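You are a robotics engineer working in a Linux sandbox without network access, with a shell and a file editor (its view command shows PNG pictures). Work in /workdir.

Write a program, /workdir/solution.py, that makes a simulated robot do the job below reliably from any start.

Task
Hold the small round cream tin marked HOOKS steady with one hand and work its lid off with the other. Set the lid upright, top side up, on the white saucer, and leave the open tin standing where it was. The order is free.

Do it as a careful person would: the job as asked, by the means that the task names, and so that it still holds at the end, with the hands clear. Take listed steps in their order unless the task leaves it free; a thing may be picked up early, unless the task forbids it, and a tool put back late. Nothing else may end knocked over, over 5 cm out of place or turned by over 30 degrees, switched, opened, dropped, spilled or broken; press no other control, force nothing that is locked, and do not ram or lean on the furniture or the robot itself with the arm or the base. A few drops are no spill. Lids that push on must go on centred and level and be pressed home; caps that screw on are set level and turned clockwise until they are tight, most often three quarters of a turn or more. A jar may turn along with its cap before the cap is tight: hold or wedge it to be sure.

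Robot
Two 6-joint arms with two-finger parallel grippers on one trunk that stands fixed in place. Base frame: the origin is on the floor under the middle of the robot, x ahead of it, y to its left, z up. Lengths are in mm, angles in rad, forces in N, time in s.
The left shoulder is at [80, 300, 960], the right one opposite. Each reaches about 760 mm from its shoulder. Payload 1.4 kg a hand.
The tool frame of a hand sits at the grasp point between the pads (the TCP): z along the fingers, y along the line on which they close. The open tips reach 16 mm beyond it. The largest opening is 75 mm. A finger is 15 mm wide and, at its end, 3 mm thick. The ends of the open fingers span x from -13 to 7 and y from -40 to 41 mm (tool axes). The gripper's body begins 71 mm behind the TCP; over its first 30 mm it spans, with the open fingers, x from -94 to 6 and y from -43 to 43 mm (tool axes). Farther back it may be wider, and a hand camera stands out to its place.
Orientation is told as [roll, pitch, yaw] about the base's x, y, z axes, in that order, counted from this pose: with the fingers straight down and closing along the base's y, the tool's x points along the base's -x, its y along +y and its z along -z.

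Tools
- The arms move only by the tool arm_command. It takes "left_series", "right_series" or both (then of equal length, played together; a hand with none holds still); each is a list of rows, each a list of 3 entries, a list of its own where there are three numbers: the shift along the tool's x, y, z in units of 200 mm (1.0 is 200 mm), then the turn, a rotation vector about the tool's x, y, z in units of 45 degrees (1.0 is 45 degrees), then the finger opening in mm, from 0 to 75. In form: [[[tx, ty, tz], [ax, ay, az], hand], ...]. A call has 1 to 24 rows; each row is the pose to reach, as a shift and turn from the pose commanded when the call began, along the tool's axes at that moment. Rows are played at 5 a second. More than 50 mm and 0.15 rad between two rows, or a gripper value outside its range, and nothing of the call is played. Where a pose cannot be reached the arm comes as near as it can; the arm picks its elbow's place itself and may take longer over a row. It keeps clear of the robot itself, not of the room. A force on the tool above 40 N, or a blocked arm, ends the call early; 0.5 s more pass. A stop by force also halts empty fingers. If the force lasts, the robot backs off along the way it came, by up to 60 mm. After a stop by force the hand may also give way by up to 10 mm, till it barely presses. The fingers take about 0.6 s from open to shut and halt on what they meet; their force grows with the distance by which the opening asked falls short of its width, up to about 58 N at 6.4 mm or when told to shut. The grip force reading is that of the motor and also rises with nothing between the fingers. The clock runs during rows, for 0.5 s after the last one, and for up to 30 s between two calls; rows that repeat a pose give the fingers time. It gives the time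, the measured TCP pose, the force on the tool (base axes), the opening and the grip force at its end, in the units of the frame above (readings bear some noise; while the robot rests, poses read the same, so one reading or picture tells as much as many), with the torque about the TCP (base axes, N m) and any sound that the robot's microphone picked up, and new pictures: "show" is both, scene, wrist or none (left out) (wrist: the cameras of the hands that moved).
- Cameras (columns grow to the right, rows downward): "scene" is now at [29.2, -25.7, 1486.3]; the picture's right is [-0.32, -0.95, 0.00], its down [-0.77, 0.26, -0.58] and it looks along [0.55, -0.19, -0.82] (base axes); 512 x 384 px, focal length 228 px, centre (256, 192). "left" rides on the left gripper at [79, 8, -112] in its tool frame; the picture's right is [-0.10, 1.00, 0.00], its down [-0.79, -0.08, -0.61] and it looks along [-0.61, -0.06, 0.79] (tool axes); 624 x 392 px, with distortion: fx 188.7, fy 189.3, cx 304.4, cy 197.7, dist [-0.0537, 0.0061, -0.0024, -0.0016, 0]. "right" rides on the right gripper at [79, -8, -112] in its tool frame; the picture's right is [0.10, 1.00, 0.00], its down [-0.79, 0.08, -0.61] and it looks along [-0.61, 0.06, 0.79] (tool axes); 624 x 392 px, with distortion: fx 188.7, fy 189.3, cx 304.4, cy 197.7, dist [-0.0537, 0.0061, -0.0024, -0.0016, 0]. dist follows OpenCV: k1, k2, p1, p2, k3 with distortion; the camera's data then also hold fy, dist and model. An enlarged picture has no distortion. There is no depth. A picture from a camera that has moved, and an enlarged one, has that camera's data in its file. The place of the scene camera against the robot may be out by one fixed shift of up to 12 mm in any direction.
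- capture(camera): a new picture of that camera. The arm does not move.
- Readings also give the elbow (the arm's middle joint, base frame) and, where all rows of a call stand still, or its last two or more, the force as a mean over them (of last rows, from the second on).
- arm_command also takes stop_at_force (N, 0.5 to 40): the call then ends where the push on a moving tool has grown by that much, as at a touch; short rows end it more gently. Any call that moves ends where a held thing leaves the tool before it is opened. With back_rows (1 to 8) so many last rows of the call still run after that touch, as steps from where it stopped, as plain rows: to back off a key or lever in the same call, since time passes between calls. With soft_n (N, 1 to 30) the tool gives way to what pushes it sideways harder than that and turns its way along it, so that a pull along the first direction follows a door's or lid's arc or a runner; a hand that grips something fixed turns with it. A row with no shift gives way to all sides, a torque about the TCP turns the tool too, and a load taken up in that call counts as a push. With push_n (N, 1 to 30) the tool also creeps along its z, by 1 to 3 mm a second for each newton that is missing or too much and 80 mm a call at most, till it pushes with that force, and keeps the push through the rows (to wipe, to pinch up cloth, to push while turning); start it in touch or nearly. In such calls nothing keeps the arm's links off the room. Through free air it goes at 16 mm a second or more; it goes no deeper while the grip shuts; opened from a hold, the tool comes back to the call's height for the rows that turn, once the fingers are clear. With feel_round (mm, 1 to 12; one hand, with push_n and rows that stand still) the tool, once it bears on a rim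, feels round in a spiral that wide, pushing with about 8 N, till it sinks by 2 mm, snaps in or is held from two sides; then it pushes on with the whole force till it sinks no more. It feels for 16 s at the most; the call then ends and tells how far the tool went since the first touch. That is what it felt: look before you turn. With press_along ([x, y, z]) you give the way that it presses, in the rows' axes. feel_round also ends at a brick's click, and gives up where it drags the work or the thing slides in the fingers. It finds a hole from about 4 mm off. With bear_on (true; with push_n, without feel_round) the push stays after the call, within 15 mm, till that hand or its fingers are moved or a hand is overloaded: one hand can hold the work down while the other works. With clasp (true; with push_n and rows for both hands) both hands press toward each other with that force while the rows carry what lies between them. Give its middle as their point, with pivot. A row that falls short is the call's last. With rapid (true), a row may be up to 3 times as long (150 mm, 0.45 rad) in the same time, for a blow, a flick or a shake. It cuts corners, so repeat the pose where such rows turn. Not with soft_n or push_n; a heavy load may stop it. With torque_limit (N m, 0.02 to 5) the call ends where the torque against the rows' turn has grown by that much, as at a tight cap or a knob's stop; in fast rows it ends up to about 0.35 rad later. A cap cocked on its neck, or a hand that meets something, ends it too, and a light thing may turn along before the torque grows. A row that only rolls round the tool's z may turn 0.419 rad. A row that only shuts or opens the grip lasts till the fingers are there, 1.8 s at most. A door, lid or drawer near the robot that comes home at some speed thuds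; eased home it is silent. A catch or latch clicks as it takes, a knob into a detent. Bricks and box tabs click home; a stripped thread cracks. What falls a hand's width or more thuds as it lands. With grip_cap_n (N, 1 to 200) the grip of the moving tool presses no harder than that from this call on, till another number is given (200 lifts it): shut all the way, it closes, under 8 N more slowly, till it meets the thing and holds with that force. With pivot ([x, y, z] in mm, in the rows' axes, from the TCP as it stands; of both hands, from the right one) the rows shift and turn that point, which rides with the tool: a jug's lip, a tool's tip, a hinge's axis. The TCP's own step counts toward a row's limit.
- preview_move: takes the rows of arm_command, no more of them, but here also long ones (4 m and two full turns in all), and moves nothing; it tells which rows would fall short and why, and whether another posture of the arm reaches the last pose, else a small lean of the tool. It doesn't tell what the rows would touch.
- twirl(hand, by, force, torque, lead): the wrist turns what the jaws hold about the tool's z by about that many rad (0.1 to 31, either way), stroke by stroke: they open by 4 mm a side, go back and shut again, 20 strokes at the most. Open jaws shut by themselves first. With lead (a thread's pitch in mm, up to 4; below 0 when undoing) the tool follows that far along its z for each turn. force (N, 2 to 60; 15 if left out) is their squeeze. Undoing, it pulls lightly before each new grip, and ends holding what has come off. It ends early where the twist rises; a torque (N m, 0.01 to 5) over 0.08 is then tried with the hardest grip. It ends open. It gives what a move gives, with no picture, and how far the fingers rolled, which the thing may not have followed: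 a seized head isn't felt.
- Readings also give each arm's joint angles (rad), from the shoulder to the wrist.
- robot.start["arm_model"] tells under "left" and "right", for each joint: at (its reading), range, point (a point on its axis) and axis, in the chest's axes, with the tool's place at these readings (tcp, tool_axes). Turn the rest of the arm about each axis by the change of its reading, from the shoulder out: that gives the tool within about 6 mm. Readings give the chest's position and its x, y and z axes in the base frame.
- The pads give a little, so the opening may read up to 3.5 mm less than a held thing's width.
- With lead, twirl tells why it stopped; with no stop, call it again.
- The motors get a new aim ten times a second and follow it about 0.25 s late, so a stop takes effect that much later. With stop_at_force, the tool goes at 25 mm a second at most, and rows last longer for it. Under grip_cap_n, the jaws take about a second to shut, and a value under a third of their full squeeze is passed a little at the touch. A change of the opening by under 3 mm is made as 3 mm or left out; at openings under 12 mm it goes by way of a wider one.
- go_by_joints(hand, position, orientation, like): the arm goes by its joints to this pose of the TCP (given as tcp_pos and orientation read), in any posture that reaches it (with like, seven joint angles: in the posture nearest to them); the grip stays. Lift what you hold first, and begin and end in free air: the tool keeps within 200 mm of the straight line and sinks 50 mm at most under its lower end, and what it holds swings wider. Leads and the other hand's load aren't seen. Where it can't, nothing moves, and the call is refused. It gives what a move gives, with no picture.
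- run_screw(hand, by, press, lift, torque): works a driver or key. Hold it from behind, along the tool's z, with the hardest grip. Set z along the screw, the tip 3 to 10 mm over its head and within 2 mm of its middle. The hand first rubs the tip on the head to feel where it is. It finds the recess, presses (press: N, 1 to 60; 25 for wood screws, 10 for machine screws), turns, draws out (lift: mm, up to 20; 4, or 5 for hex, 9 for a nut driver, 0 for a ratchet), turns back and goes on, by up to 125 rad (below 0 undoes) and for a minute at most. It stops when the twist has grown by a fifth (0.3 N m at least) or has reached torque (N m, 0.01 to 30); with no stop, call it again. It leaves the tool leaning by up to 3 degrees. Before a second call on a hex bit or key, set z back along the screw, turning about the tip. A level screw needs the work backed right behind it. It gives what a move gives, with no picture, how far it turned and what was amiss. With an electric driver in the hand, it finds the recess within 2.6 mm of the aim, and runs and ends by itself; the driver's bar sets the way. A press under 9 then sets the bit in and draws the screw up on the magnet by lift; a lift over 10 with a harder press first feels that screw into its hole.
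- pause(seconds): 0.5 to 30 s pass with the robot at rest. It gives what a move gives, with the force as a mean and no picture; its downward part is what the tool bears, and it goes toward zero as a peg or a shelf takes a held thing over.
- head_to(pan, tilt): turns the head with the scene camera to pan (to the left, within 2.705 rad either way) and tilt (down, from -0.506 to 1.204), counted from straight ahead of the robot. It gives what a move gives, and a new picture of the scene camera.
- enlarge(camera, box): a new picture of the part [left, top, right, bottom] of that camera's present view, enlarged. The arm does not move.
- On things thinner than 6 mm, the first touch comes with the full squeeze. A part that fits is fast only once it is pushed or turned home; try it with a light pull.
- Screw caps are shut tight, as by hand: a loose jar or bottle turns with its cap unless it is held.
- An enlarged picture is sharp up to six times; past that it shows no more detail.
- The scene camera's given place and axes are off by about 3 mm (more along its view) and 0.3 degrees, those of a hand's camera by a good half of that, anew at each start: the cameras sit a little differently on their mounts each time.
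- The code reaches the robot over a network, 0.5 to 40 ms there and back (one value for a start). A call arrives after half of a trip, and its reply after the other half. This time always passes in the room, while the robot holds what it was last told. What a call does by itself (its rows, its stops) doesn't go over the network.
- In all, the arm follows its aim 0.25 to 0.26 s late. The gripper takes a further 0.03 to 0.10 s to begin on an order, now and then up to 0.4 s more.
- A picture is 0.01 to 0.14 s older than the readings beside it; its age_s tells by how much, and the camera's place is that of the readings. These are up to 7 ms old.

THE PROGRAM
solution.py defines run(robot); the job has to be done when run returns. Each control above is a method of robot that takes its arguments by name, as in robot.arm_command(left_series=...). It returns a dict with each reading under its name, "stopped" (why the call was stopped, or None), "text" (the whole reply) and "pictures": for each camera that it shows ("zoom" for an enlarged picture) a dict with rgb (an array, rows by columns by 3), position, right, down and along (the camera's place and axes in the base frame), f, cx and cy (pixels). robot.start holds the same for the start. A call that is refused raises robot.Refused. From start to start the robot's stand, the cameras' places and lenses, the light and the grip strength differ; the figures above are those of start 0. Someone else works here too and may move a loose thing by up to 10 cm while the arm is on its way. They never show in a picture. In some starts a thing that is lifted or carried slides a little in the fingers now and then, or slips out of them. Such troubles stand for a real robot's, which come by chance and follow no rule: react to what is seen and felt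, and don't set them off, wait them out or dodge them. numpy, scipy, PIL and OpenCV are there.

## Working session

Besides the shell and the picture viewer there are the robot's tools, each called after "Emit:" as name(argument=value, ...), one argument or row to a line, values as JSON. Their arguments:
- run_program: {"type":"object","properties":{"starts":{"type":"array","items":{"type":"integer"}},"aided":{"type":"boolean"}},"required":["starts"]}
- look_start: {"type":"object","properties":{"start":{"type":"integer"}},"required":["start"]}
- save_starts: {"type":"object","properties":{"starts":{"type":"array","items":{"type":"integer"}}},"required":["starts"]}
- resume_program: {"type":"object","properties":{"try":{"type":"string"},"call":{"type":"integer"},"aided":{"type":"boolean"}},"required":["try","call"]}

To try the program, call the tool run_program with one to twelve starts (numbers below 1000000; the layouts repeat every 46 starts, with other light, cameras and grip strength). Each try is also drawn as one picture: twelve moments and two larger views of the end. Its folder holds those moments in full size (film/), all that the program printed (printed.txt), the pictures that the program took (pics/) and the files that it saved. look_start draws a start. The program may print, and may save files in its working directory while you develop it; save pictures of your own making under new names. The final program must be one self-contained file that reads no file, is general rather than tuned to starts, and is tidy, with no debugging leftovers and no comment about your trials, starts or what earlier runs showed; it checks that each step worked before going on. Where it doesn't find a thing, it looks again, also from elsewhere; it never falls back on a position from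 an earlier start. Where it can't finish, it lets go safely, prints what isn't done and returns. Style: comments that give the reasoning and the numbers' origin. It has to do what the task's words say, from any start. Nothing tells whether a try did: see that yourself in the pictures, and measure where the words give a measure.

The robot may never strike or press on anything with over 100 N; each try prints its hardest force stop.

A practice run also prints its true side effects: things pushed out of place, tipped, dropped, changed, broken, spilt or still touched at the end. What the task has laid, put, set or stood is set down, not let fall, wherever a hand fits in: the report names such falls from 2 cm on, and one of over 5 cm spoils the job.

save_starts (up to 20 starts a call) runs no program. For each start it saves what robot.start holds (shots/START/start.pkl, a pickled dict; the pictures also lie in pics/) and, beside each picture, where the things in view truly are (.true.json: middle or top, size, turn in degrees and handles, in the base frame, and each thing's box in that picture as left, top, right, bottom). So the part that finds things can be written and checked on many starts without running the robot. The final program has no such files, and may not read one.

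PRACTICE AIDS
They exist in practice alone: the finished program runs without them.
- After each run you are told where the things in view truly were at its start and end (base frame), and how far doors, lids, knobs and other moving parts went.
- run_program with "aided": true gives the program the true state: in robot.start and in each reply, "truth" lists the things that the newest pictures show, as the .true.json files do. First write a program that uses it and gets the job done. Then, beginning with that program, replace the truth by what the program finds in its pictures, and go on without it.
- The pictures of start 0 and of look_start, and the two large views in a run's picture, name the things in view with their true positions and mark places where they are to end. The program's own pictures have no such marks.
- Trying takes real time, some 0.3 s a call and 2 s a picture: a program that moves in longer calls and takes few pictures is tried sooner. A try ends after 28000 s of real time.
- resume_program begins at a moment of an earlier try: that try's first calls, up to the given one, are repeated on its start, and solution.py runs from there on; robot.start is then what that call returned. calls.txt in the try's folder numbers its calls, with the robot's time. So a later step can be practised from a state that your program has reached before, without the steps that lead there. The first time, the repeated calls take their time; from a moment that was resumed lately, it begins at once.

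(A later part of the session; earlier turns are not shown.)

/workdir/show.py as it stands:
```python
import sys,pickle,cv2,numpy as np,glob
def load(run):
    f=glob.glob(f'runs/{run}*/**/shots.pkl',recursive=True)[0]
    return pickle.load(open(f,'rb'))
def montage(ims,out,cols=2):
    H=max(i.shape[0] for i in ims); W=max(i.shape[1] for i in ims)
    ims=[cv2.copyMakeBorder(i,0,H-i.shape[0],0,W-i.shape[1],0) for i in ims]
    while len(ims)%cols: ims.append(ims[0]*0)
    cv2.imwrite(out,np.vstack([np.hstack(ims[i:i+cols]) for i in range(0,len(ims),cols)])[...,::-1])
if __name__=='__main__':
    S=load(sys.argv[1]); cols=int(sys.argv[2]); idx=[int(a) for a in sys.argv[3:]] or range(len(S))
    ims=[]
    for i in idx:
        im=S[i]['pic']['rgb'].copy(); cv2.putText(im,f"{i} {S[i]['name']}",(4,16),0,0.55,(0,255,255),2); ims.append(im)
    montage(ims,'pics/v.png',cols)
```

```bash
cd /workdir && ls && cat sol.py
```

```text
closes.py
dbg.py
exp.py
expA.py
expB.py
expC.py
facet.py
falsefit.py
fits.py
fk2.py
fk3.py
fr.py
geo.py
geo2.py
kin.py
lib.py
lib2.py
mont.py
pics
runs
shots
show.py
sol.py
sol_v1.py
solution.py
start0
t1.py
t2.py
t3.py
t4.py
t5.py
t6.py
t7.py
tab.py
tone.py
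vis.py
from collections import namedtuple

import cv2
import numpy as np
from scipy.optimize import least_squares, minimize
from scipy.spatial.transform import Rotation

UP = np.array([0.0, 0.0, 1.0])
BENCH_Z = 860.0
BENCH_MIDDLE = np.array([640.0, -100.0, BENCH_Z])
BENCH_HALF = (160, 340, 20)
WORK_SPOT = np.array([545.0, 20.0, BENCH_Z])

CREAM = ((0.15, -0.7), (1.0, -0.14))
WHITE = ((0.15, -0.7), (1.0, -0.32))
DARK = ((-1.5, -0.7), (0.15, -0.14))
Shape = namedtuple('Shape', 'name walls tone')
CLOSED_TIN = Shape('tin', ((35.5, 0, 42), (39, 42, 55)), CREAM)
TIN_TOP = Shape('tin', ((39, 55, 55),), CREAM)
OPEN_TIN = Shape('open tin', ((35.5, 0, 51),), DARK)
LID = Shape('lid', ((39, 0, 13),), CREAM)
SAUCER = Shape('saucer', ((69.5, 14.5, 14.5),), WHITE)
LID_SEAT = 42
SAUCER_WELL = 10

Seen = namedtuple('Seen', 'foot axis')
Grip = namedtuple('Grip', 'shape short height trial firm')
PINCH_TIN = Grip(CLOSED_TIN, 9, 48, 71.5, 71)
PINCH_LID = Grip(LID, 9, 10.5, 71.5, 71)
CARRY_BODY = Grip(OPEN_TIN, -4, 41, 63, 63.5)
HOLD_BODY = Grip(CLOSED_TIN, 2, 13.5, 63, 63.5)
Stance = namedtuple('Stance', 'hand azimuth pitch flipped', defaults=(False,))
PULLER = Stance('right', 80, 40)
HOLDER = Stance('left', -90, 53, True)
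HANDS = ('left', 'right')
OPEN = 75.0
CLOSE = (12, 12, 12)

FINGER_OUTLINE = np.array([[6, 43.6, 0], [6, 40.7, 16], [6, 37.8, 16], [-5, 37.8, 16], [-19.3, 37.8, 0]])
FRICTION = np.array([3, 8, 7, 6, 3.5, 2]) * 1e-3


class Setback(Exception):
    """A step did not work; the job goes on from a fresh look."""


# ---------------------------------------------------------------- geometry

def unit(v):
    return v / np.linalg.norm(v, axis=-1, keepdims=True)


def turn(vector):
    return Rotation.from_rotvec(vector).as_matrix()


def turn_vector(matrix):
    return Rotation.from_matrix(matrix).as_rotvec()


def heading(azimuth):
    return np.array([np.cos(np.radians(azimuth)), np.sin(np.radians(azimuth)), 0.0])


def tool_axes(azimuth, pitch, flipped=False):
    z = heading(azimuth) * np.cos(np.radians(pitch)) - UP * np.sin(np.radians(pitch))
    y = heading(azimuth + (-90 if flipped else 90))
    return np.column_stack([np.cross(y, z), y, z])


def grip_pose(stance, thing, short, height):
    lean = turn(np.cross(UP, thing.axis))
    axes = lean @ tool_axes(stance.azimuth, stance.pitch, stance.flipped)
    corner = [6, 0, 16] if stance.flipped else [-5, 0, 16]
    return thing.foot + lean @ (height * UP - short * heading(stance.azimuth)) - axes @ corner, axes


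# ------------------------------------------------------------------ vision

def project(picture, points):
    d = points - picture['position']
    across = np.stack([d @ picture['right'], d @ picture['down']], -1)
    return picture['f'] * across / (d @ picture['along'])[..., None] + [picture['cx'], picture['cy']]


def pixel_size(picture, point):
    return (point - picture['position']) @ picture['along'] / picture['f']


def sample(image, uv):
    grid = (uv - 0.5).astype(np.float32).reshape(-1, uv.shape[-2], 2)
    values = cv2.remap(image, grid[..., 0], grid[..., 1], cv2.INTER_LINEAR, borderMode=cv2.BORDER_REPLICATE)
    return values.reshape(uv.shape[:-1] + image.shape[2:])


def normals(picture, points, tangents):
    uv = project(picture, points)
    return uv, unit(project(picture, points + 0.1 * tangents) - uv)[..., ::-1] * [-1, 1]


def outline(picture, shape, foot, axis, n=24):
    walls = shape.walls
    foot = foot[..., None, :]
    to_eye = picture['position'] - foot
    eye_height = to_eye @ axis
    toward = to_eye - eye_height[..., None] * axis
    distance = np.linalg.norm(toward, axis=-1)
    toward = toward / distance[..., None]
    aside = np.cross(axis, toward)
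    points, tangents = [], []

    def add(radius, z, angle, upright=False):
        c, s = np.cos(angle)[..., None], np.sin(angle)[..., None]
        points.append(foot + radius * (c * toward + s * aside) + np.asarray(z)[..., None] * axis)
        tangents.append(np.broadcast_to(axis, points[-1].shape) if upright else c * aside - s * toward)

    for (radius, low, high), above in zip(walls, walls[1:] + (None,)):
        if high == low:
            continue
        limit = np.arccos(np.minimum(radius / distance, 0.99))
        add(radius, low, limit * np.linspace(-0.9, 0.9, n))
        if above:
            high = high - np.maximum(eye_height - high, 0) / distance * np.sqrt(above[0] ** 2 - radius ** 2)
        count = max(3, n * (walls[0][2] - low) // 70)
        for side in (-1, 1):
            add(radius, low + (high - low) * np.arange(1, count + 1) / (count + 1), side * limit + np.zeros(count), True)
    add(walls[-1][0], walls[-1][2], (np.arange(2 * n) + 0.5) * np.pi / n)
    return normals(picture, np.concatenate(points, -2), np.concatenate(tangents, -2))


def colours(picture, blur):
    log = np.log(cv2.GaussianBlur(picture['rgb'].astype(np.float32), (0, 0), blur) + 12)
    return np.dstack([log.mean(2), 4 * (log[..., 0] - log[..., 1]), 2 * (log[..., 1] - log[..., 2])])


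def edge_maps(picture, blur):
    image = colours(picture, blur)
    gx, gy = (cv2.Sobel(image, -1, dx, 1 - dx) * blur / 8 for dx in (1, 0))
    strength = np.stack([np.linalg.norm(gx * np.cos(a) + gy * np.sin(a), axis=2) for a in np.arange(12) * np.pi / 12])
    strength = np.maximum(strength - 1.5 * np.roll(strength, 6, 0), 0)
    return np.pad(strength / (strength + 0.03), ((0, 0), (1, 1), (1, 1)))


def top_tone(picture, shape, feet, axis):
    log = np.log(cv2.GaussianBlur(picture['rgb'].astype(np.float32), (0, 0), 1.5) + 12)
    tones = np.dstack([log.mean(2), log[..., 0] - log[..., 2]])
    wood = tones[tones[..., 1] > np.median(tones[..., 1])]
    radius, _, top = shape.walls[-1]
    ring = np.array([np.cross(axis, heading(angle)) for angle in range(0, 360, 30)])
    face = sample(tones, project(picture, feet[:, None] + top * axis + 0.75 * radius * ring))
    return np.median(face, 1) - np.median(wood, 0)


def search(picture, shape, near, half, by_colour):
    pixel = pixel_size(picture, near.foot)
    grain = max(1.2 * pixel, 1.0)
    maps = edge_maps(picture, grain / pixel)
    ray = near.foot - picture['position']
    across = unit(np.cross(ray, picture['down']))
    frame = np.array([across, np.cross(unit(ray), across), unit(ray)])
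    steps = 1.5 * grain, 1.5 * grain, 0.035 * np.linalg.norm(ray)
    ranges = [np.arange(-(e // s), e // s + 1) * s for e, s in zip(np.abs(frame) @ half, steps)]
    offsets = np.stack(np.meshgrid(*ranges), -1).reshape(-1, 3) @ frame
    feet = near.foot + offsets[(np.abs(offsets) <= half).all(1)]
    scores = []
    for part in np.array_split(feet, len(feet) // 4000 + 1):
        uv, normal = outline(picture, shape, part, near.axis, 12)
        direction = np.round(np.arctan2(normal[..., 1], normal[..., 0]) * 12 / np.pi).astype(int) % 12
        pixels = np.clip(uv + 1, 0, np.array(maps.shape[:0:-1]) - 1).astype(int)
        scores.append(maps[direction, pixels[..., 1], pixels[..., 0]].mean(1))
    scores = np.concatenate(scores)
    best = np.argsort(-scores)[:3000]
    if by_colour:
        tone = top_tone(picture, shape, feet[best], near.axis)
        best = best[((tone > shape.tone[0]) & (tone < shape.tone[1])).all(1)]
    return (feet[best[0]], scores[best[0]]) if len(best) else (near.foot, 0.0)


def refine(picture, shape, guess, lean):
    pixel = pixel_size(picture, guess.foot)
    blur = max(0.8, 0.3 / pixel)
    image = colours(picture, blur)
    first = unit(np.cross(guess.axis, heading(0)))
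    tilts = np.array([first, np.cross(guess.axis, first)])
    middle = shape.walls[-1][2] / 2

    def pose(x):
        axis = unit(guess.axis + x[3:] @ tilts)
        return Seen(guess.foot + x[:3] + middle * (guess.axis - axis), axis)

    x = np.zeros(5)
    for width in (4, 3, 2, 1.3, 1):
        window = max(width / pixel, 2.0)
        shifts, step = np.linspace(-1.5 * window, 1.5 * window, 41, retstep=True)
        uv, normal = outline(picture, shape, *pose(x))
        lines = uv[:, None] + shifts[:, None] * normal[:, None]
        beside = max(0.5, 0.5 / pixel) * normal[:, None, ::-1] * [1, -1]
        profile = np.mean([sample(image, lines + k * beside) for k in range(-2, 3)], 0)
        slope = np.linalg.norm(np.gradient(profile, axis=1), axis=2) / step
        peak = (slope[:, 1:-1] >= slope[:, 2:]) & (slope[:, 1:-1] >= slope[:, :-2])
        merit = np.sqrt(slope[:, 1:-1]) * peak * np.exp(-0.85 * (shifts[1:-1] / window) ** 2)
        best = merit.argmax(1) + 1
        before, top, after = (slope[np.arange(len(uv)), best + k] for k in (-1, 0, 1))
        found = shifts[best] + step * (before - after) / 2 / np.minimum(before - 2 * top + after, -1e-9)
        edges = uv + found[:, None] * normal
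        inside = ((uv > 2) & (uv < np.array(image.shape[1::-1]) - 2)).all(1)
        finger = profile[..., 0].min(1) < np.median(profile[:, 20, 0]) - 0.75
        weight = top * blur / (top * blur + 0.012) * (merit.max(1) > 0) * inside * ~finger
        scatter = max(0.25 * width, 0.4 * pixel)

        def misses(x):
            return ((outline(picture, shape, *pose(x))[0] - edges) * normal).sum(1) * pixel

        def cost(x):
            miss = misses(x) / scatter
            return np.r_[weight * np.sign(miss) * np.sqrt(np.log1p(miss ** 2)), x[3:] / lean]

        x = least_squares(cost, x, x_scale=[1, 1, 1, 0.02, 0.02], max_nfev=15).x
    return pose(x), np.mean((np.abs(misses(x)) < max(0.5, 0.8 * pixel)) & (weight > 0.4))


def finger_shift(picture, position, axes):
    red = np.log(cv2.GaussianBlur(picture['rgb'][..., 0].astype(np.float32), (0, 0), 1.5) + 12)
    sides = np.diff(FINGER_OUTLINE, axis=0)
    points = np.concatenate([FINGER_OUTLINE[:-1] + t * sides for t in np.linspace(0.1, 0.9, 8)])
    tangents = np.tile(sides, (8, 1))
    points = position + np.r_[points, points * [1, -1, 1]] @ axes.T
    normal = normals(picture, points, np.r_[tangents, tangents * [-1, 1, -1]] @ axes.T)[1]

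    def contrast(shift):
        uv = project(picture, points + (shift @ axes.T)[..., None, :])
        return (sample(red, uv + 2 * normal) - sample(red, uv - 2 * normal)).mean(-1)

    grid = np.stack(np.meshgrid(*[np.arange(-8, 8.1, 0.8)] * 3), -1).reshape(-1, 3)
    start = grid[contrast(grid).argmax()]
    simplex = start + np.r_[np.zeros((1, 3)), 0.5 * np.eye(3)]
    best = minimize(lambda s: -contrast(s), start, method='Nelder-Mead', options={'initial_simplex': simplex, 'xatol': 0.02})
    return best.x if -best.fun > 0.3 else np.zeros(3)


# ------------------------------------------------------------------- robot

class Rig:
    def __init__(self, robot):
        self.robot = robot
        self.reading = robot.start
        self.aim = {hand: self.pose(hand) for hand in HANDS}
        self.opening = {hand: OPEN for hand in HANDS}
        self.mount = {}
        for hand in HANDS:
            position, axes = self.pose(hand)
            camera = dict(robot.start['pictures'][hand])
            camera['position'] = camera['position'] - position
            camera.update({key: axes.T @ camera[key] for key in ('position', 'right', 'down', 'along')})
            self.mount[hand] = camera
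        self.camera_error = {hand: np.zeros(3) for hand in HANDS}
        self.head = robot.start['pictures']['scene']

    def pose(self, hand):
        axes = Rotation.from_euler('xyz', self.reading[hand + '_orientation']).as_matrix() @ np.diag([-1.0, 1, -1])
        return np.array(self.reading[hand + '_tcp_pos']), axes

    def width(self, hand):
        return self.reading[hand + '_gripper_width']

    def gripping(self, hand):
        return self.opening[hand] < min(OPEN, self.width(hand) - 1.5)

    def joints(self, hand):
        return np.array(self.reading[hand + '_joint angles'])

    def kinematics(self, hand, joints):
        model = self.robot.start['arm_model'][hand]
        axes, origin = np.eye(3), np.array(self.reading['chest position'])
        hinges, points = [], []
        for hinge, point, at, angle in zip(model['axis'], model['point'], model['at'], joints):
            if any(hinge):
                hinges.append(axes @ hinge)
                points.append(axes @ point + origin)
                axes = axes @ turn(np.array(hinge) * (angle - at))
                origin = points[-1] - axes @ point
        tcp = axes @ model['tcp'] + origin
        jacobian = np.vstack([np.cross(hinges, tcp - np.array(points)).T, np.array(hinges).T])
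        return tcp, axes @ np.array(model['tool_axes']).T, jacobian

    def reaches(self, hand, position, axes):
        model = self.robot.start['arm_model'][hand]
        limits = np.array(model['range'])
        free = limits[:, 1] > limits[:, 0]
        joints = np.array(model['at'])

        def miss(angles):
            joints[free] = angles
            tcp, tool, _ = self.kinematics(hand, joints)
            return np.r_[tcp - position, 300 * turn_vector(tool @ axes.T)]

        return least_squares(miss, joints[free], bounds=limits[free].T + [[0.03], [-0.03]]).cost < 0.5

    def move(self, goals, step=30.0, hold=0):
        legs = {}
        for hand, (position, axes) in goals.items():
            start, start_axes = self.aim[hand]
            legs[hand] = start, start_axes, position - start, turn_vector(axes @ start_axes.T)
        count = max(max(np.linalg.norm(leg[2]) / step, np.linalg.norm(leg[3]) / min(0.1, step / 200)) for leg in legs.values())
        shares = np.r_[np.linspace(0, 1, int(count) + 2)[1:], np.ones(hold)]
        for first in range(0, len(shares), 24):
            series = {}
            for hand, (start, start_axes, shift, swing) in legs.items():
                base, base_axes = self.aim[hand]
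                poses = [(start + t * shift, turn(t * swing) @ start_axes) for t in shares[first:first + 24]]
                series[hand + '_series'] = [[(base_axes.T @ (p - base) / 200).tolist(),
                                             (turn_vector(base_axes.T @ r) / (np.pi / 4)).tolist(),
                                             self.opening[hand]] for p, r in poses]
                self.aim[hand] = poses[-1]
            self.reading = self.robot.arm_command(**series)
            if self.reading['stopped'] or 'out of reach' in self.reading['text']:
                self.aim.update({hand: self.pose(hand) for hand in goals})
                raise Setback(f"a move ended early ({self.reading['stopped'] or 'out of reach'})")

    def set_jaws(self, hand, opening):
        self.opening[hand] = opening
        self.move({hand: self.aim[hand]}, hold=4)

    def go(self, hand, position, axes, step=12.0, tolerance=1.2, rounds=10):
        self.move({hand: (position, axes)}, step)
        for _ in range(rounds):
            now, now_axes = self.pose(hand)
            error = np.r_[position - now, turn_vector(axes @ now_axes.T)]
            if np.linalg.norm(error * [1, 1, 0.5, 50, 50, 50]) < tolerance:
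                break
            aim, aim_axes = self.aim[hand]
            jacobian = self.kinematics(hand, self.joints(hand))[2]
            missing = np.linalg.solve(jacobian, error)
            lead = np.linalg.solve(jacobian, np.r_[aim - now, turn_vector(aim_axes @ now_axes.T)])
            matters = np.abs(missing) * np.maximum(np.linalg.norm(jacobian[:3], axis=0), 100) > 0.4 * tolerance
            lead = np.where(matters, np.sign(missing) * np.maximum(FRICTION, np.sign(missing) * lead), lead)
            change = jacobian @ (missing + lead)
            self.move({hand: (now + change[:3], turn(change[3:]) @ now_axes)})

    def strain(self, rises, rest):
        goals = {}
        for hand, rise in rises.items():
            (now, now_axes), (aim, aim_axes) = self.pose(hand), self.aim[hand]
            drift = (rest[hand][0] - now) * [1, 1, 0]
            goals[hand] = aim + 0.8 * drift + rise * UP, turn(0.8 * turn_vector(rest[hand][1] @ now_axes.T)) @ aim_axes
        self.move(goals, 8)

    def jump(self, hand, position, axes):
        orientation = Rotation.from_matrix(axes @ np.diag([-1.0, 1, -1])).as_euler('xyz')
        self.robot.go_by_joints(hand=hand, position=position.tolist(), orientation=orientation.tolist(),
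                                like=self.joints(hand).tolist())
        self.reading = self.robot.pause(seconds=1.0)
        self.aim[hand] = position, axes

    def turn_head(self, pan):
        self.reading = self.robot.head_to(pan=pan, tilt=0.8)
        self.head = self.reading['pictures']['scene']

    def view(self, camera):
        if camera not in HANDS:
            return self.head
        position, axes = self.pose(camera)
        view = dict(self.mount[camera])
        view.update({key: axes @ view[key] for key in ('position', 'right', 'down', 'along')})
        view['position'] = view['position'] + position
        return view

    def picture(self, camera, middle, half):
        view = self.view(camera)
        corners = middle + np.stack(np.meshgrid(*[(-1, 1)] * 3), -1).reshape(-1, 3) * half
        corners += np.maximum(20 - (corners - view['position']) @ view['along'], 0)[:, None] * view['along']
        size = np.array(view['rgb'].shape[1::-1])
        uv = np.clip(project(view, corners), 0, size)
        span = size * max((np.ptp(uv, axis=0) / size).max(), 1 / 6)
        corner = np.clip((uv.min(0) + uv.max(0) - span) / 2, 0, size - span)
        box = np.r_[corner, corner + span].astype(int).tolist()
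        picture = self.robot.enlarge(camera=camera, box=box)['pictures']['zoom']
        if camera in HANDS:
            picture['position'] = picture['position'] - self.pose(camera)[1] @ self.camera_error[camera]
        return picture

    def calibrate(self, hand):
        position, axes = self.pose(hand)
        picture = self.picture(hand, position + axes @ [-5, 0, 8], np.abs(axes) @ [12, 46, 12])
        self.camera_error[hand] = finger_shift(picture, position, axes)

    def look(self, camera, shape, near, half=CLOSE, lean=0.003):
        radius, _, height = shape.walls[-1]
        extent = np.array([radius, radius, height / 2])
        picture = self.picture(camera, near.foot + UP * height / 2, 0.8 * (extent + half))
        foot, score = search(picture, shape, near, half, by_colour=max(half) >= 30)
        if score < 0.45:
            return None
        if pixel_size(picture, foot) > 0.8:
            picture = self.picture(camera, foot + UP * height / 2, extent + 5)
        return refine(picture, shape, Seen(foot, near.axis), lean)[0]


# --------------------------------------------------------------------- job

def apart(a, b):
    return np.linalg.norm((a - b)[:2])


class Job:
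    def __init__(self, robot):
        self.rig = Rig(robot)
        self.held = {}
        self.parked = set()
        self.home = None
        self.home_stance = None
        self.tin_at = None

    # -- looking

    def park(self):
        for hand, side in (('right', -1), ('left', 1)):
            if hand not in self.parked:
                self.rig.jump(hand, np.array([480.0, 470 * side, BENCH_Z + 140]), tool_axes(22 * side, 70))
                self.parked.add(hand)

    def find(self, camera, shape):
        seen = self.rig.look(camera, shape, Seen(BENCH_MIDDLE, UP), BENCH_HALF)
        if seen is None:
            return None
        ray = seen.foot - self.rig.view(camera)['position']
        return Seen(seen.foot + ray * (BENCH_Z - seen.foot[2]) / ray[2], UP)

    def viewpoints(self):
        for pan in (0, -0.35, 0.35):
            self.rig.turn_head(pan)
            yield 'scene'
        self.parked.discard('right')
        self.rig.jump('right', np.array([500.0, -100, BENCH_Z + 200]), tool_axes(0, 88))
        yield 'right'

    def survey(self):
        for camera in self.viewpoints():
            saucer, body = self.find(camera, SAUCER), self.find(camera, OPEN_TIN)
            cover = self.find(camera, LID if body else CLOSED_TIN)
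            if saucer and cover:
                return (saucer, body, cover) if body else (saucer, cover, None)
        raise Setback('the tin, its lid or the saucer is not to be seen')

    def expect(self, hand, shape, near, *args, **kwargs):
        seen = self.rig.look(hand, shape, near, *args, **kwargs)
        if seen is None:
            raise Setback(f'the {hand} camera does not see the {shape.name} where it should be')
        return seen

    # -- gripping

    def stance_for(self, places, grip, hands, azimuth=None, pitches=(40, 37, 34, 31, 28)):
        for pitch in pitches:
            for hand in hands:
                outward = places[0].foot - self.rig.robot.start['arm_model'][hand]['point'][0]
                stance = Stance(hand, np.degrees(np.arctan2(outward[1], outward[0])) if azimuth is None else azimuth, pitch)
                if all(self.rig.reaches(hand, *grip_pose(stance, place, grip.short - 6, grip.height + 35)) for place in places):
                    return stance
        raise Setback(f'no hand reaches there with the {grip.shape.name}')

    def squeeze(self, hand, grip):
        rig = self.rig
        rig.set_jaws(hand, grip.trial)
        if rig.width(hand) < grip.trial + 0.9:
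            return False
        rig.set_jaws(hand, rig.width(hand) - 7)
        return rig.width(hand) > grip.firm

    def take(self, stance, grip, thing):
        rig, hand = self.rig, stance.hand
        self.parked.discard(hand)
        rig.jump(hand, *grip_pose(stance._replace(pitch=min(stance.pitch, 44)), thing, grip.short + 80, max(grip.height + 62, 90)))
        thing = self.expect(hand, grip.shape, thing, (45, 45, 30), 0.1)
        rig.go(hand, *grip_pose(stance, thing, grip.short + 55, grip.height + 28), tolerance=4)
        thing = self.expect(hand, grip.shape, thing, lean=0.1)
        shape = TIN_TOP if stance.flipped else grip.shape
        for swing in (0, -11, -5, -16) if stance.flipped else (0, -11, 6, -5, 11):
            trial = stance._replace(azimuth=stance.azimuth + swing)
            rig.go(hand, *grip_pose(trial, thing, grip.short + 20, grip.height + 1), tolerance=2)
            thing = self.expect(hand, shape, thing)
            if self.home is None:
                self.home, self.home_stance = thing, stance
            rig.go(hand, *grip_pose(trial, thing, grip.short, grip.height), 8, rounds=4)
            if self.squeeze(hand, grip):
                self.note_hold(hand, self.expect(hand, shape, thing))
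                return trial
            rig.set_jaws(hand, OPEN)
            rig.go(hand, *grip_pose(trial, thing, grip.short + 20, grip.height + 1), tolerance=4)
            thing = self.expect(hand, shape, thing, (28, 28, 6))
        raise Setback(f'the {hand} hand gets no firm grip on the {shape.name}')

    def note_hold(self, hand, thing):
        position, axes = self.rig.pose(hand)
        self.held[hand] = Seen(axes.T @ (thing.foot - position), axes.T @ thing.axis)

    def in_hand(self, hand):
        position, axes = self.rig.pose(hand)
        return Seen(position + axes @ self.held[hand].foot, axes @ self.held[hand].axis)

    def check_hold(self, hand, shape):
        if not self.rig.gripping(hand):
            raise Setback(f'the {hand} hand has lost the {shape.name}')
        seen = self.rig.look(hand, shape, self.in_hand(hand), lean=0.02)
        if seen:
            self.note_hold(hand, seen)

    # -- carrying

    def carry_pose(self, stance, place, above=0):
        held = self.held[stance.hand]
        axes = grip_pose(stance, place, 0, 0)[1]
        axes = turn(np.cross(axes @ held.axis, place.axis)) @ axes
        return place.foot + above * UP - axes @ held.foot, axes

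    def lift(self, hand, by):
        position, axes = self.rig.pose(hand)
        self.rig.go(hand, position + by * UP, axes, 6, 4)

    def lower(self, hand, rest):
        rig, stalled = self.rig, 0
        for _ in range(28):
            before = rig.pose(hand)[0][2]
            rig.strain({hand: -4}, {hand: rest})
            now = rig.pose(hand)[0][2]
            stalled = stalled + 1 if before - now < 1.2 else 0
            if stalled >= (3 if now < rest[0][2] + 6 else 7):
                return
        raise Setback('found nothing to set the load on')

    def set_down(self, stance, shape, place):
        self.check_hold(stance.hand, shape)
        self.rig.go(stance.hand, *self.carry_pose(stance, place, 10), 6, 2.5)
        self.lower(stance.hand, self.carry_pose(stance, place))
        self.release(stance.hand)

    def release(self, hand):
        rig = self.rig
        position, axes = rig.pose(hand)
        rig.move({hand: (position, axes)}, 6)
        rig.set_jaws(hand, OPEN)
        self.held.pop(hand, None)
        back = -unit(axes[:, 2] * [1, 1, 0])
        rig.move({hand: (position + 30 * back + 20 * UP, axes)}, 8)
        flatter = turn(max(0, -axes[2, 2] - 0.68) * 1.5 * np.cross(UP, back))
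        rig.move({hand: (position + 80 * back + 65 * UP, flatter @ axes)}, 20)

    def carry_tin(self, stance, grip, tin, spot):
        stance = self.take(stance, grip, tin)
        place = self.home if spot is None else Seen(np.r_[spot[:2], self.in_hand(stance.hand).foot[2]], self.in_hand(stance.hand).axis)
        self.lift(stance.hand, 22)
        self.rig.go(stance.hand, *self.carry_pose(stance, place, 22), 14, 4)
        self.set_down(stance, grip.shape, place)
        return apart(self.expect(stance.hand, grip.shape, place, (30, 30, 20)).foot, place.foot)

    def lay_lid(self, hand, saucer, height):
        rig = self.rig
        bench = self.in_hand(hand)
        place = Seen(np.r_[saucer.foot[:2], bench.foot[2] - height], bench.axis)
        stance = self.stance_for([place], PINCH_LID, [hand], pitches=[40, 38])
        position, axes = self.carry_pose(stance, place, 40)
        rig.go(hand, position - 45 * heading(stance.azimuth), axes, 20, 4)
        place = self.expect(hand, SAUCER, place, (125, 125, 15))
        stance = self.stance_for([place], PINCH_LID, [hand], pitches=[40, 38])
        rig.go(hand, *self.carry_pose(stance, place, 38), 12, 4)
        place = self.expect(hand, SAUCER, place, (18, 18, 12), lean=0.03)
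        self.set_down(stance, LID, Seen(place.foot + SAUCER_WELL * UP, place.axis))

    def pull_lid(self):
        rig = self.rig
        rest = {hand: rig.pose(hand) for hand in HANDS}
        for _ in range(24):
            rig.strain({'left': -7, 'right': 7}, rest)
            parted = (rig.pose('right')[0] - rest['right'][0] - rig.pose('left')[0] + rest['left'][0])[2]
            if parted > 12:
                break
        else:
            raise Setback('the lid does not give')
        rig.move({'left': rest['left'], 'right': (rest['right'][0] + max(parted, 25) * UP, rest['right'][1])}, 10)
        foot, axis = self.held['right']
        self.held['right'] = Seen(foot + LID_SEAT * axis, axis)
        self.check_hold('right', LID)

    # -- the steps

    def fetch_tin(self, tin):
        stance = self.stance_for([tin, Seen(WORK_SPOT, UP)], PINCH_TIN, ['right', 'left'])
        if self.carry_tin(stance, PINCH_TIN, tin, WORK_SPOT) < 20:
            self.tin_at = 'work'

    def open_tin(self, tin, saucer):
        rig = self.rig
        self.tin_at = None
        self.take(HOLDER, HOLD_BODY, tin)
        stance = self.take(PULLER, PINCH_TIN, tin)
        bench = self.in_hand('right').foot[2]
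        self.pull_lid()
        rig.move({'right': (rig.aim['right'][0] - 85 * heading(stance.azimuth), rig.aim['right'][1])}, 14)
        if not rig.gripping('left'):
            raise Setback('the left hand has lost the tin')
        self.lay_lid('right', saucer, self.in_hand('right').foot[2] - bench)
        self.release('left')

    def move_lid(self, lid, saucer):
        stance = self.stance_for([lid, saucer], PINCH_LID, ['right', 'left'], pitches=[40])
        self.take(stance, PINCH_LID, lid)
        self.lift(stance.hand, 25)
        self.lay_lid(stance.hand, saucer, 25)

    def return_tin(self, tin):
        self.tin_at = None
        stance = self.stance_for([self.home, tin], CARRY_BODY, [self.home_stance.hand], self.home_stance.azimuth)
        if self.carry_tin(stance, CARRY_BODY, tin, None) < 10:
            self.tin_at = 'home'

    def let_go(self):
        rig = self.rig
        for hand in sorted({'left', 'right'} - self.parked, key=lambda h: (rig.gripping(h), h == 'left')):
            if rig.gripping(hand):
                position, axes = rig.pose(hand)
                self.lower(hand, (position - 100 * UP, axes))
            self.release(hand)

    def next_step(self):
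        self.park()
        saucer, tin, lid = self.survey()
        if lid is None:
            if self.tin_at == 'work':
                self.open_tin(tin, saucer)
            else:
                self.fetch_tin(tin)
        elif apart(lid.foot, saucer.foot) > 25:
            self.move_lid(lid, saucer)
        elif self.tin_at != 'home' or apart(tin.foot, self.home.foot) > 45:
            self.return_tin(tin)
        else:
            return False
        return True

    def run(self):
        self.park()
        for hand in HANDS:
            self.rig.calibrate(hand)
        for _ in range(14):
            try:
                if not self.next_step():
                    print('done')
                    return
            except (Setback, self.rig.robot.Refused) as trouble:
                print('setback:', trouble)
                self.let_go()
        print('not done')


def run(robot):
    Job(robot).run()
```

```bash
cd /workdir && cat dbg.py && cat expC.py && cat fits.py
```

```text
# ---- debugging hooks
import pickle, traceback
np.set_printoptions(precision=1,suppress=True,linewidth=200)
LOG=open('log.txt','w'); SHOTS=[]; STATE={}
def L(*a): print(*a,file=LOG); LOG.flush()
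NAMES={v:k for k,v in list(globals().items()) if k in('CLOSED_TIN','OPEN_TIN','LID','TIN_TOP','SAUCER')}
class Spy:
    def __init__(s,r): s.r=r; s.start=r.start; s.Refused=r.Refused; s.n=0
    def __getattr__(s,k):
        def f(**kw):
            r=getattr(s.r,k)(**kw); s.n+=1; STATE['n']=s.n
            if 'time' in r: STATE['t']=r['time']
            if k=='enlarge': STATE['truth']=r.get('truth')
            x=[l for l in r['text'].split('\n') if not l.startswith(('left_','right_','chest','head pan','time:','left joints','right joints'))]
            if k in('arm_command','go_by_joints') and (x or r['stopped']): L('   !!',s.n,STATE.get('t'),r['stopped'],x)
            return r
        return f
def tru():
    return ' '.join(f"{t['name'][-6:]}{np.array(t['centre'])}y{t['yaw']:.0f}t{t['tilt']}" for t in STATE.get('truth') or [] if 'tin' in t['name'] or 'saucer' in t['name'])
def st(r,h):
    p,R=r.pose(h); c,Rc=r.aim[h]
    return f"{h[0]} p={p} p-aim={p-c} rot={np.degrees(turn_vector(R@Rc.T))} F={np.array(r.reading[h+'_contact_force'])} w={r.width(h)} g={r.reading[h+'_grasp_force']}"
def wrap(o,name,after,before=None):
    f=o[name] if isinstance(o,dict) else getattr(o,name)
    def g(*a,**k):
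        n=STATE.get('n',0)
        if before: before(*a,**k)
        try: r=f(*a,**k)
        except Setback as e: L('   xx',name,e); raise
        STATE['dn']=STATE.get('n',0)-n; after(r,*a,**k); return r
    if isinstance(o,dict): o[name]=g
    else: setattr(o,name,g)
def keep(r,pic,shape,guess,lean):
    SHOTS.append(dict(name=NAMES[shape],pic=pic,guess=tuple(guess),seen=tuple(r[0]),share=r[1],truth=STATE.get('truth'),t=STATE.get('t'),n=STATE['n'],search=STATE.get('search')))
    STATE['fit']=f"#{len(SHOTS)-1} {NAMES[shape]} {r[0].foot} ax{np.degrees(r[0].axis[:2])} q={r[1]:.2f}"
def keeps(r,pic,shape,near,half,by_colour):
    STATE['search']=dict(pic=pic,near=tuple(near),half=half,score=r[1])
    if r[1]<.45:
        STATE['fit']=f"{NAMES[shape]} {r[0]}"
        if shape is not OPEN_TIN or pic['position'][2]<1300: keep((Seen(r[0],near.axis),0),pic,shape,near,0)
wrap(globals(),'refine',keep); wrap(globals(),'search',keeps)
wrap(Rig,'look',lambda r,s,cam,*a,**k: L('  look',STATE['n'],cam,STATE.get('fit'),f"sc={STATE['search']['score']:.2f}",'' if r else 'NONE','|',tru()))
wrap(Rig,'go',lambda r,s,h,p,R,*a,**k: L('  go',STATE['n'],STATE['t'],f"n={STATE['dn']} err={p-s.pose(h)[0]} {np.degrees(turn_vector(R@s.pose(h)[1].T))}",st(s,h)))
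wrap(Rig,'jump',lambda r,s,h,*a: L('  jump',STATE['n'],st(s,h)))
wrap(Rig,'set_jaws',lambda r,s,h,*a: L('  jaws',STATE['n'],st(s,h)))
wrap(Rig,'calibrate',lambda r,s,h: L('calib',h,s.camera_error[h]))
def mv(r,s,goals,*a,**k):
    if STATE.get('v'): L('    mv',STATE['n'],' | '.join(st(s,h) for h in goals))
wrap(Rig,'move',mv)
def nh(r,s,h,thing):
    p,R=s.rig.pose(h); t=p+R@([6,0,16] if R[2,0]>0 else [-5,0,16]); f,a=thing; u=unit(R[:,2]-a*(R[:,2]@a))
    L(f'  held {h} s={(f-t)@u:.1f} side={(f-t)@np.cross(a,u):.1f} h={(t-f)@a:.1f} th={-np.degrees(np.arcsin(R[:,2]@a)):.1f} roll={np.degrees(np.arcsin(R[:,1]@a)):.1f} w={s.rig.width(h)}')
wrap(Job,'note_hold',nh)
for nm in ('take','set_down','pull_lid','release','lay_lid','lift','park','let_go','lower','fetch_tin','open_tin','move_lid','return_tin'):
    def b(*a,nm=nm,**k): L(nm.upper(),STATE.get('n'),STATE.get('t'),[(round(float(x[1])),x[2]) for x in a[1:] if isinstance(x,Stance)]); STATE['v']=nm in('pull_lid','lower')
    def af(r,s,*a,nm=nm,**k):
        STATE['v']=False
        if nm=='pull_lid': print('pull calls',STATE['dn'])
    wrap(Job,nm,af,b)
def sq(r,s,h,grip):
    L('  SQ',h,NAMES[grip.shape],r,s.rig.width(h))
    if not r: print('regrip',h,NAMES[grip.shape],s.rig.width(h))
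wrap(Job,'squeeze',sq)
_run=run
def run(robot):
    try: _run(Spy(robot))
    except Exception as e: L(traceback.format_exc()); print('EXC',repr(e))
    finally: pickle.dump(SHOTS,open('shots.pkl','wb'))

def TT():
    t=[t for t in STATE['truth'] if t['name']=='tin'][0]; return np.array(t['centre'][:2]),t['yaw']
def G(rig,h,thing):
    p,R=rig.pose(h); t=p+R@([6,0,16] if R[2,0]>0 else [-5,0,16]); f,a=thing; u=unit(R[:,2]-a*(R[:,2]@a))
    return np.array([(f-t)@u,(f-t)@np.cross(a,u),(t-f)@a])
def nudge(rig,hand,position,axes,last):
    now,now_axes=rig.pose(hand); error=np.r_[position-now,turn_vector(axes@now_axes.T)]
    aim,aim_axes=rig.aim[hand]; q=rig.joints(hand); J=rig.kinematics(hand,q)[2]
    missing=np.linalg.solve(J,error); lead=np.linalg.solve(J,np.r_[aim-now,turn_vector(aim_axes@now_axes.T)])
    matters=np.abs(missing)*np.maximum(np.linalg.norm(J[:3],axis=0),100)>0.5
    kick=matters&(np.sign(missing)*lead<0.5*FRICTION)
    lead=np.where(kick,np.sign(missing)*0.7*FRICTION,lead)
    c=J@(missing+lead); rig.move({hand:(now+c[:3],turn(c[3:])@now_axes)})
def exp(self):
    rig=self.rig; self.park(); rig.calibrate('right'); h='right'; saucer,thing,_=self.survey()
    base=self.stance_for([thing],PINCH_TIN,['right'],pitches=[37,34]); rig.jump(h,*grip_pose(base,thing,93,110)); thing=self.expect(h,CLOSED_TIN,thing,(45,45,30),.1)
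    rig.go(h,*grip_pose(base,thing,68,76),tolerance=4); thing=self.expect(h,CLOSED_TIN,thing,lean=.1); home=thing
    for d in (0,4,8,12,16,20,24):
      try:
        st_=base._replace(azimuth=base.azimuth-12+d)
        rig.go(h,*grip_pose(st_,thing,28,48),tolerance=2); thing=self.expect(h,CLOSED_TIN,thing); p0,y0=TT(); t0=thing; tr=[]
        for s in (22,17,14,11,8,5):
            nudge(rig,h,*grip_pose(st_,t0,s,48),None)
            if s<=17:
                thing=self.expect(h,CLOSED_TIN,thing); g=G(rig,h,thing); tr.append(f"{g[0]:.1f}/{g[1]:.1f}/{g[2]:.0f}m{np.linalg.norm(TT()[0]-p0):.0f}")
        y1=TT()[1]; out=[]
        rig.set_jaws(h,71.5); out.append((rig.width(h),rig.reading[h+'_grasp_force']))
        if rig.width(h)>71.8:
            rig.set_jaws(h,rig.width(h)-7); out.append((rig.width(h),rig.reading[h+'_grasp_force']))
        thing=self.expect(h,CLOSED_TIN,thing,(20,20,6))
        L('RES',f"ph {(st_.azimuth-y1)%22.5:4.1f}",' '.join(tr),out,f"s={G(rig,h,thing)[0]:.1f} dyaw {y1-y0:.0f} {TT()[1]-y1:.0f}")
        if rig.gripping(h) and len(out)>1:
            p,R=rig.pose(h); rig.go(h,p+(home.foot-thing.foot)*[1,1,0]-15*heading(base.azimuth),R,6,4,2); thing=self.expect(h,CLOSED_TIN,Seen(thing.foot+rig.pose(h)[0]-p,thing.axis))
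            rig.move({h:rig.pose(h)})
        rig.set_jaws(h,OPEN)
      except Setback as e:
        L('RES setback',e); rig.opening[h]=OPEN; rig.move({h:rig.aim[h]},hold=4); thing=self.expect(h,CLOSED_TIN,thing,(28,28,6))
Job.run=exp
import sys,pickle,glob
from sol import *
from show import montage
import sol
def draw(s,scale=.7,search=False):
    pic=s['search']['pic'] if search else s['pic']; im=pic['rgb'].copy(); sh=getattr(sol,s['name'])
    for g,c in ((s['guess'],(255,0,255)),(s['seen'],(0,255,255))):
        for u in outline(pic,sh,*g)[0]: cv2.circle(im,tuple(np.round(u-.5).astype(int)),1,c,-1)
    return cv2.resize(im,None,fx=scale,fy=scale,interpolation=cv2.INTER_AREA)
if __name__=='__main__':
    S=pickle.load(open(glob.glob(f'runs/{sys.argv[1]}/shots.pkl')[0],'rb')); idx=[int(a) for a in sys.argv[3:]] or range(len(S)); ims=[]
    for i in idx:
        im=draw(S[i],.65 if len(idx)>4 else 1); cv2.putText(im,f"{i} {S[i]['name']} {S[i]['share']:.2f}",(4,14),0,0.5,(0,255,255),1); ims.append(im)
    montage(ims,'pics/v.png',int(sys.argv[2]))
```

```bash
cd /workdir && grep -h RES runs/022*/log.txt | cut -c1-220 | sort -k3 -n | head -60
```

```text
    L('RES setback',e); rig.opening[h]=OPEN; rig.move({h:rig.aim[h]},hold=4); thing=self.expect(h,CLOSED_TIN,thing,(28,28,6))
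RES setback a move ended early (stopped in row 1 (right hand): the held thing left the tool; the commanded pose is now the measured one)
RES setback a move ended early (stopped in row 5 (right hand): the held thing left the tool; the commanded pose is now the measured one)
RES setback a move ended early (stopped in row 5 (right hand): the held thing left the tool; the commanded pose is now the measured one)
RES setback the right camera does not see the tin where it should be
RES ph  1.0 19.0/-2.5/49m1 15.9/-1.8/47m1 14.2/-1.2/48m3 11.0/-0.6/49m5 9.6/0.0/50m6 [(74.0, 14.7), (73.6, 44.9)] s=9.4 dyaw 4 0
RES ph  1.8 18.7/-2.8/49m1 17.5/-2.3/49m2 15.0/-1.3/48m3 11.6/-0.8/48m5 9.3/-0.3/49m6 [(73.6, 15.8), (73.6, 54.6)] s=9.4 dyaw 4 0
RES ph  1.9 18.1/-0.6/45m0 14.8/-0.3/49m0 12.1/0.1/50m1 10.0/0.3/49m2 9.4/0.7/49m4 [(73.7, 17.3), (73.3, 58.1)] s=8.8 dyaw 2 0
RES ph  3.9 18.4/0.3/45m0 14.5/-0.1/50m0 11.7/-0.0/49m1 9.5/0.5/49m2 8.9/0.6/49m4 [(73.7, 17.5), (73.3, 57.9)] s=8.7 dyaw 2 0
RES ph  4.0 17.9/0.6/48m0 13.5/-0.5/49m0 10.9/-0.3/50m0 10.0/-0.1/49m1 9.7/0.1/49m4 [(72.8, 11.1), (72.4, 49.5)] s=11.4 dyaw 1 1
RES ph  6.8 18.0/-0.7/45m0 13.7/0.4/50m0 10.7/-0.5/49m0 9.6/-0.1/49m1 9.4/-0.2/49m5 [(73.6, 19.2), (73.2, 52.2)] s=9.6 dyaw -1 0
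RES ph  7.9 18.6/-0.8/45m0 13.0/-0.3/52m0 12.5/0.2/47m0 10.0/0.6/49m1 9.8/0.2/49m4 [(73.3, 13.8), (72.6, 55.9)] s=10.2 dyaw 0 0
RES ph  8.6 18.7/0.6/42m0 15.4/0.4/50m1 12.3/0.1/51m4 11.3/-0.3/50m5 10.7/-0.1/50m7 [(73.7, 31.1), (73.5, 56.8)] s=10.2 dyaw -3 0
RES ph  8.9 19.3/-0.1/43m0 13.1/0.9/49m0 12.1/0.5/51m0 10.9/0.7/51m3 10.8/0.3/51m7 [(73.3, 12.8), (71.8, 35.9)] s=13.0 dyaw -2 0
RES ph  9.0 16.3/1.3/49m1 14.8/0.4/50m1 11.9/-0.2/50m2 10.7/0.0/50m4 10.4/0.3/50m5 [(72.8, 8.5), (72.0, 44.1)] s=12.7 dyaw -1 3
RES ph  9.1 17.1/0.2/47m0 13.7/-0.4/49m0 11.8/-0.5/49m2 12.4/-0.4/49m4 11.8/-0.5/49m8 [(71.1, 0.1)] s=28.6 dyaw 1 -2
RES ph 10.0 15.9/-0.3/48m0 13.1/-0.0/50m0 12.1/0.0/51m1 11.7/0.0/51m2 11.5/-0.0/51m9 [(73.6, 12.3), (72.0, 34.5)] s=13.9 dyaw 0 4
RES ph 10.0 16.2/-0.4/49m0 14.1/-0.0/48m0 11.5/-0.1/49m1 11.2/0.0/49m4 11.1/-0.1/49m6 [(71.6, 3.5)] s=14.6 dyaw 1 6
RES ph 10.3 18.8/2.1/48m1 16.6/1.4/49m2 13.1/0.3/47m2 10.1/-0.0/48m3 9.3/-0.4/48m3 [(73.2, 17.2), (73.0, 53.8)] s=9.8 dyaw -3 1
RES ph 10.8 17.5/0.8/46m0 15.3/-0.1/49m0 10.5/-0.1/51m0 10.2/-0.5/51m2 10.2/-0.4/50m5 [(73.4, 13.4), (72.8, 53.1)] s=10.9 dyaw 0 1
RES ph 11.0 17.5/1.7/50m0 16.6/1.4/47m1 13.4/0.1/49m3 12.2/-0.4/49m4 11.8/-0.2/48m7 [(72.0, 6.1), (71.2, 39.6)] s=14.5 dyaw -3 5
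RES ph 14.0 17.8/2.3/46m1 16.1/1.3/49m2 13.2/0.7/50m4 12.4/-0.1/50m4 12.4/0.1/50m7 [(71.2, 0.0)] s=28.4 dyaw -4 2
RES ph 14.8 17.9/-0.5/45m0 12.8/-0.3/51m0 11.8/-0.5/50m1 11.6/-0.3/50m4 12.0/-0.2/50m6 [(71.0, 0.0)] s=18.6 dyaw -1 0
RES ph 14.8 18.0/1.7/44m0 14.6/1.0/49m1 13.3/0.5/48m2 11.5/-0.2/49m4 11.6/-0.2/50m8 [(70.0, 0.1)] s=23.9 dyaw -3 8
RES ph 14.9 17.4/0.8/47m0 13.2/1.0/52m0 11.5/0.6/50m1 12.0/0.9/50m4 11.7/0.9/49m7 [(71.1, 0.0)] s=23.2 dyaw 0 12
RES ph 16.1 18.2/0.6/47m0 13.5/0.2/51m0 11.4/-0.4/51m1 11.3/-0.4/51m3 11.1/-0.2/51m6 [(73.7, 23.4), (73.3, 55.8)] s=10.9 dyaw -1 0
RES ph 22.1 17.3/-0.8/45m0 13.8/-1.0/50m0 10.7/-0.7/50m0 9.8/-0.6/49m1 9.2/-0.8/49m3 [(73.7, 23.9), (71.7, 57.3)] s=11.1 dyaw -1 -3
RES ph 22.4 20.4/-2.7/48m1 17.2/-1.9/48m2 14.2/-1.1/48m3 12.4/-0.4/48m5 10.9/-0.2/48m8 [(73.7, 15.4), (73.0, 56.0)] s=10.0 dyaw 6 0
```

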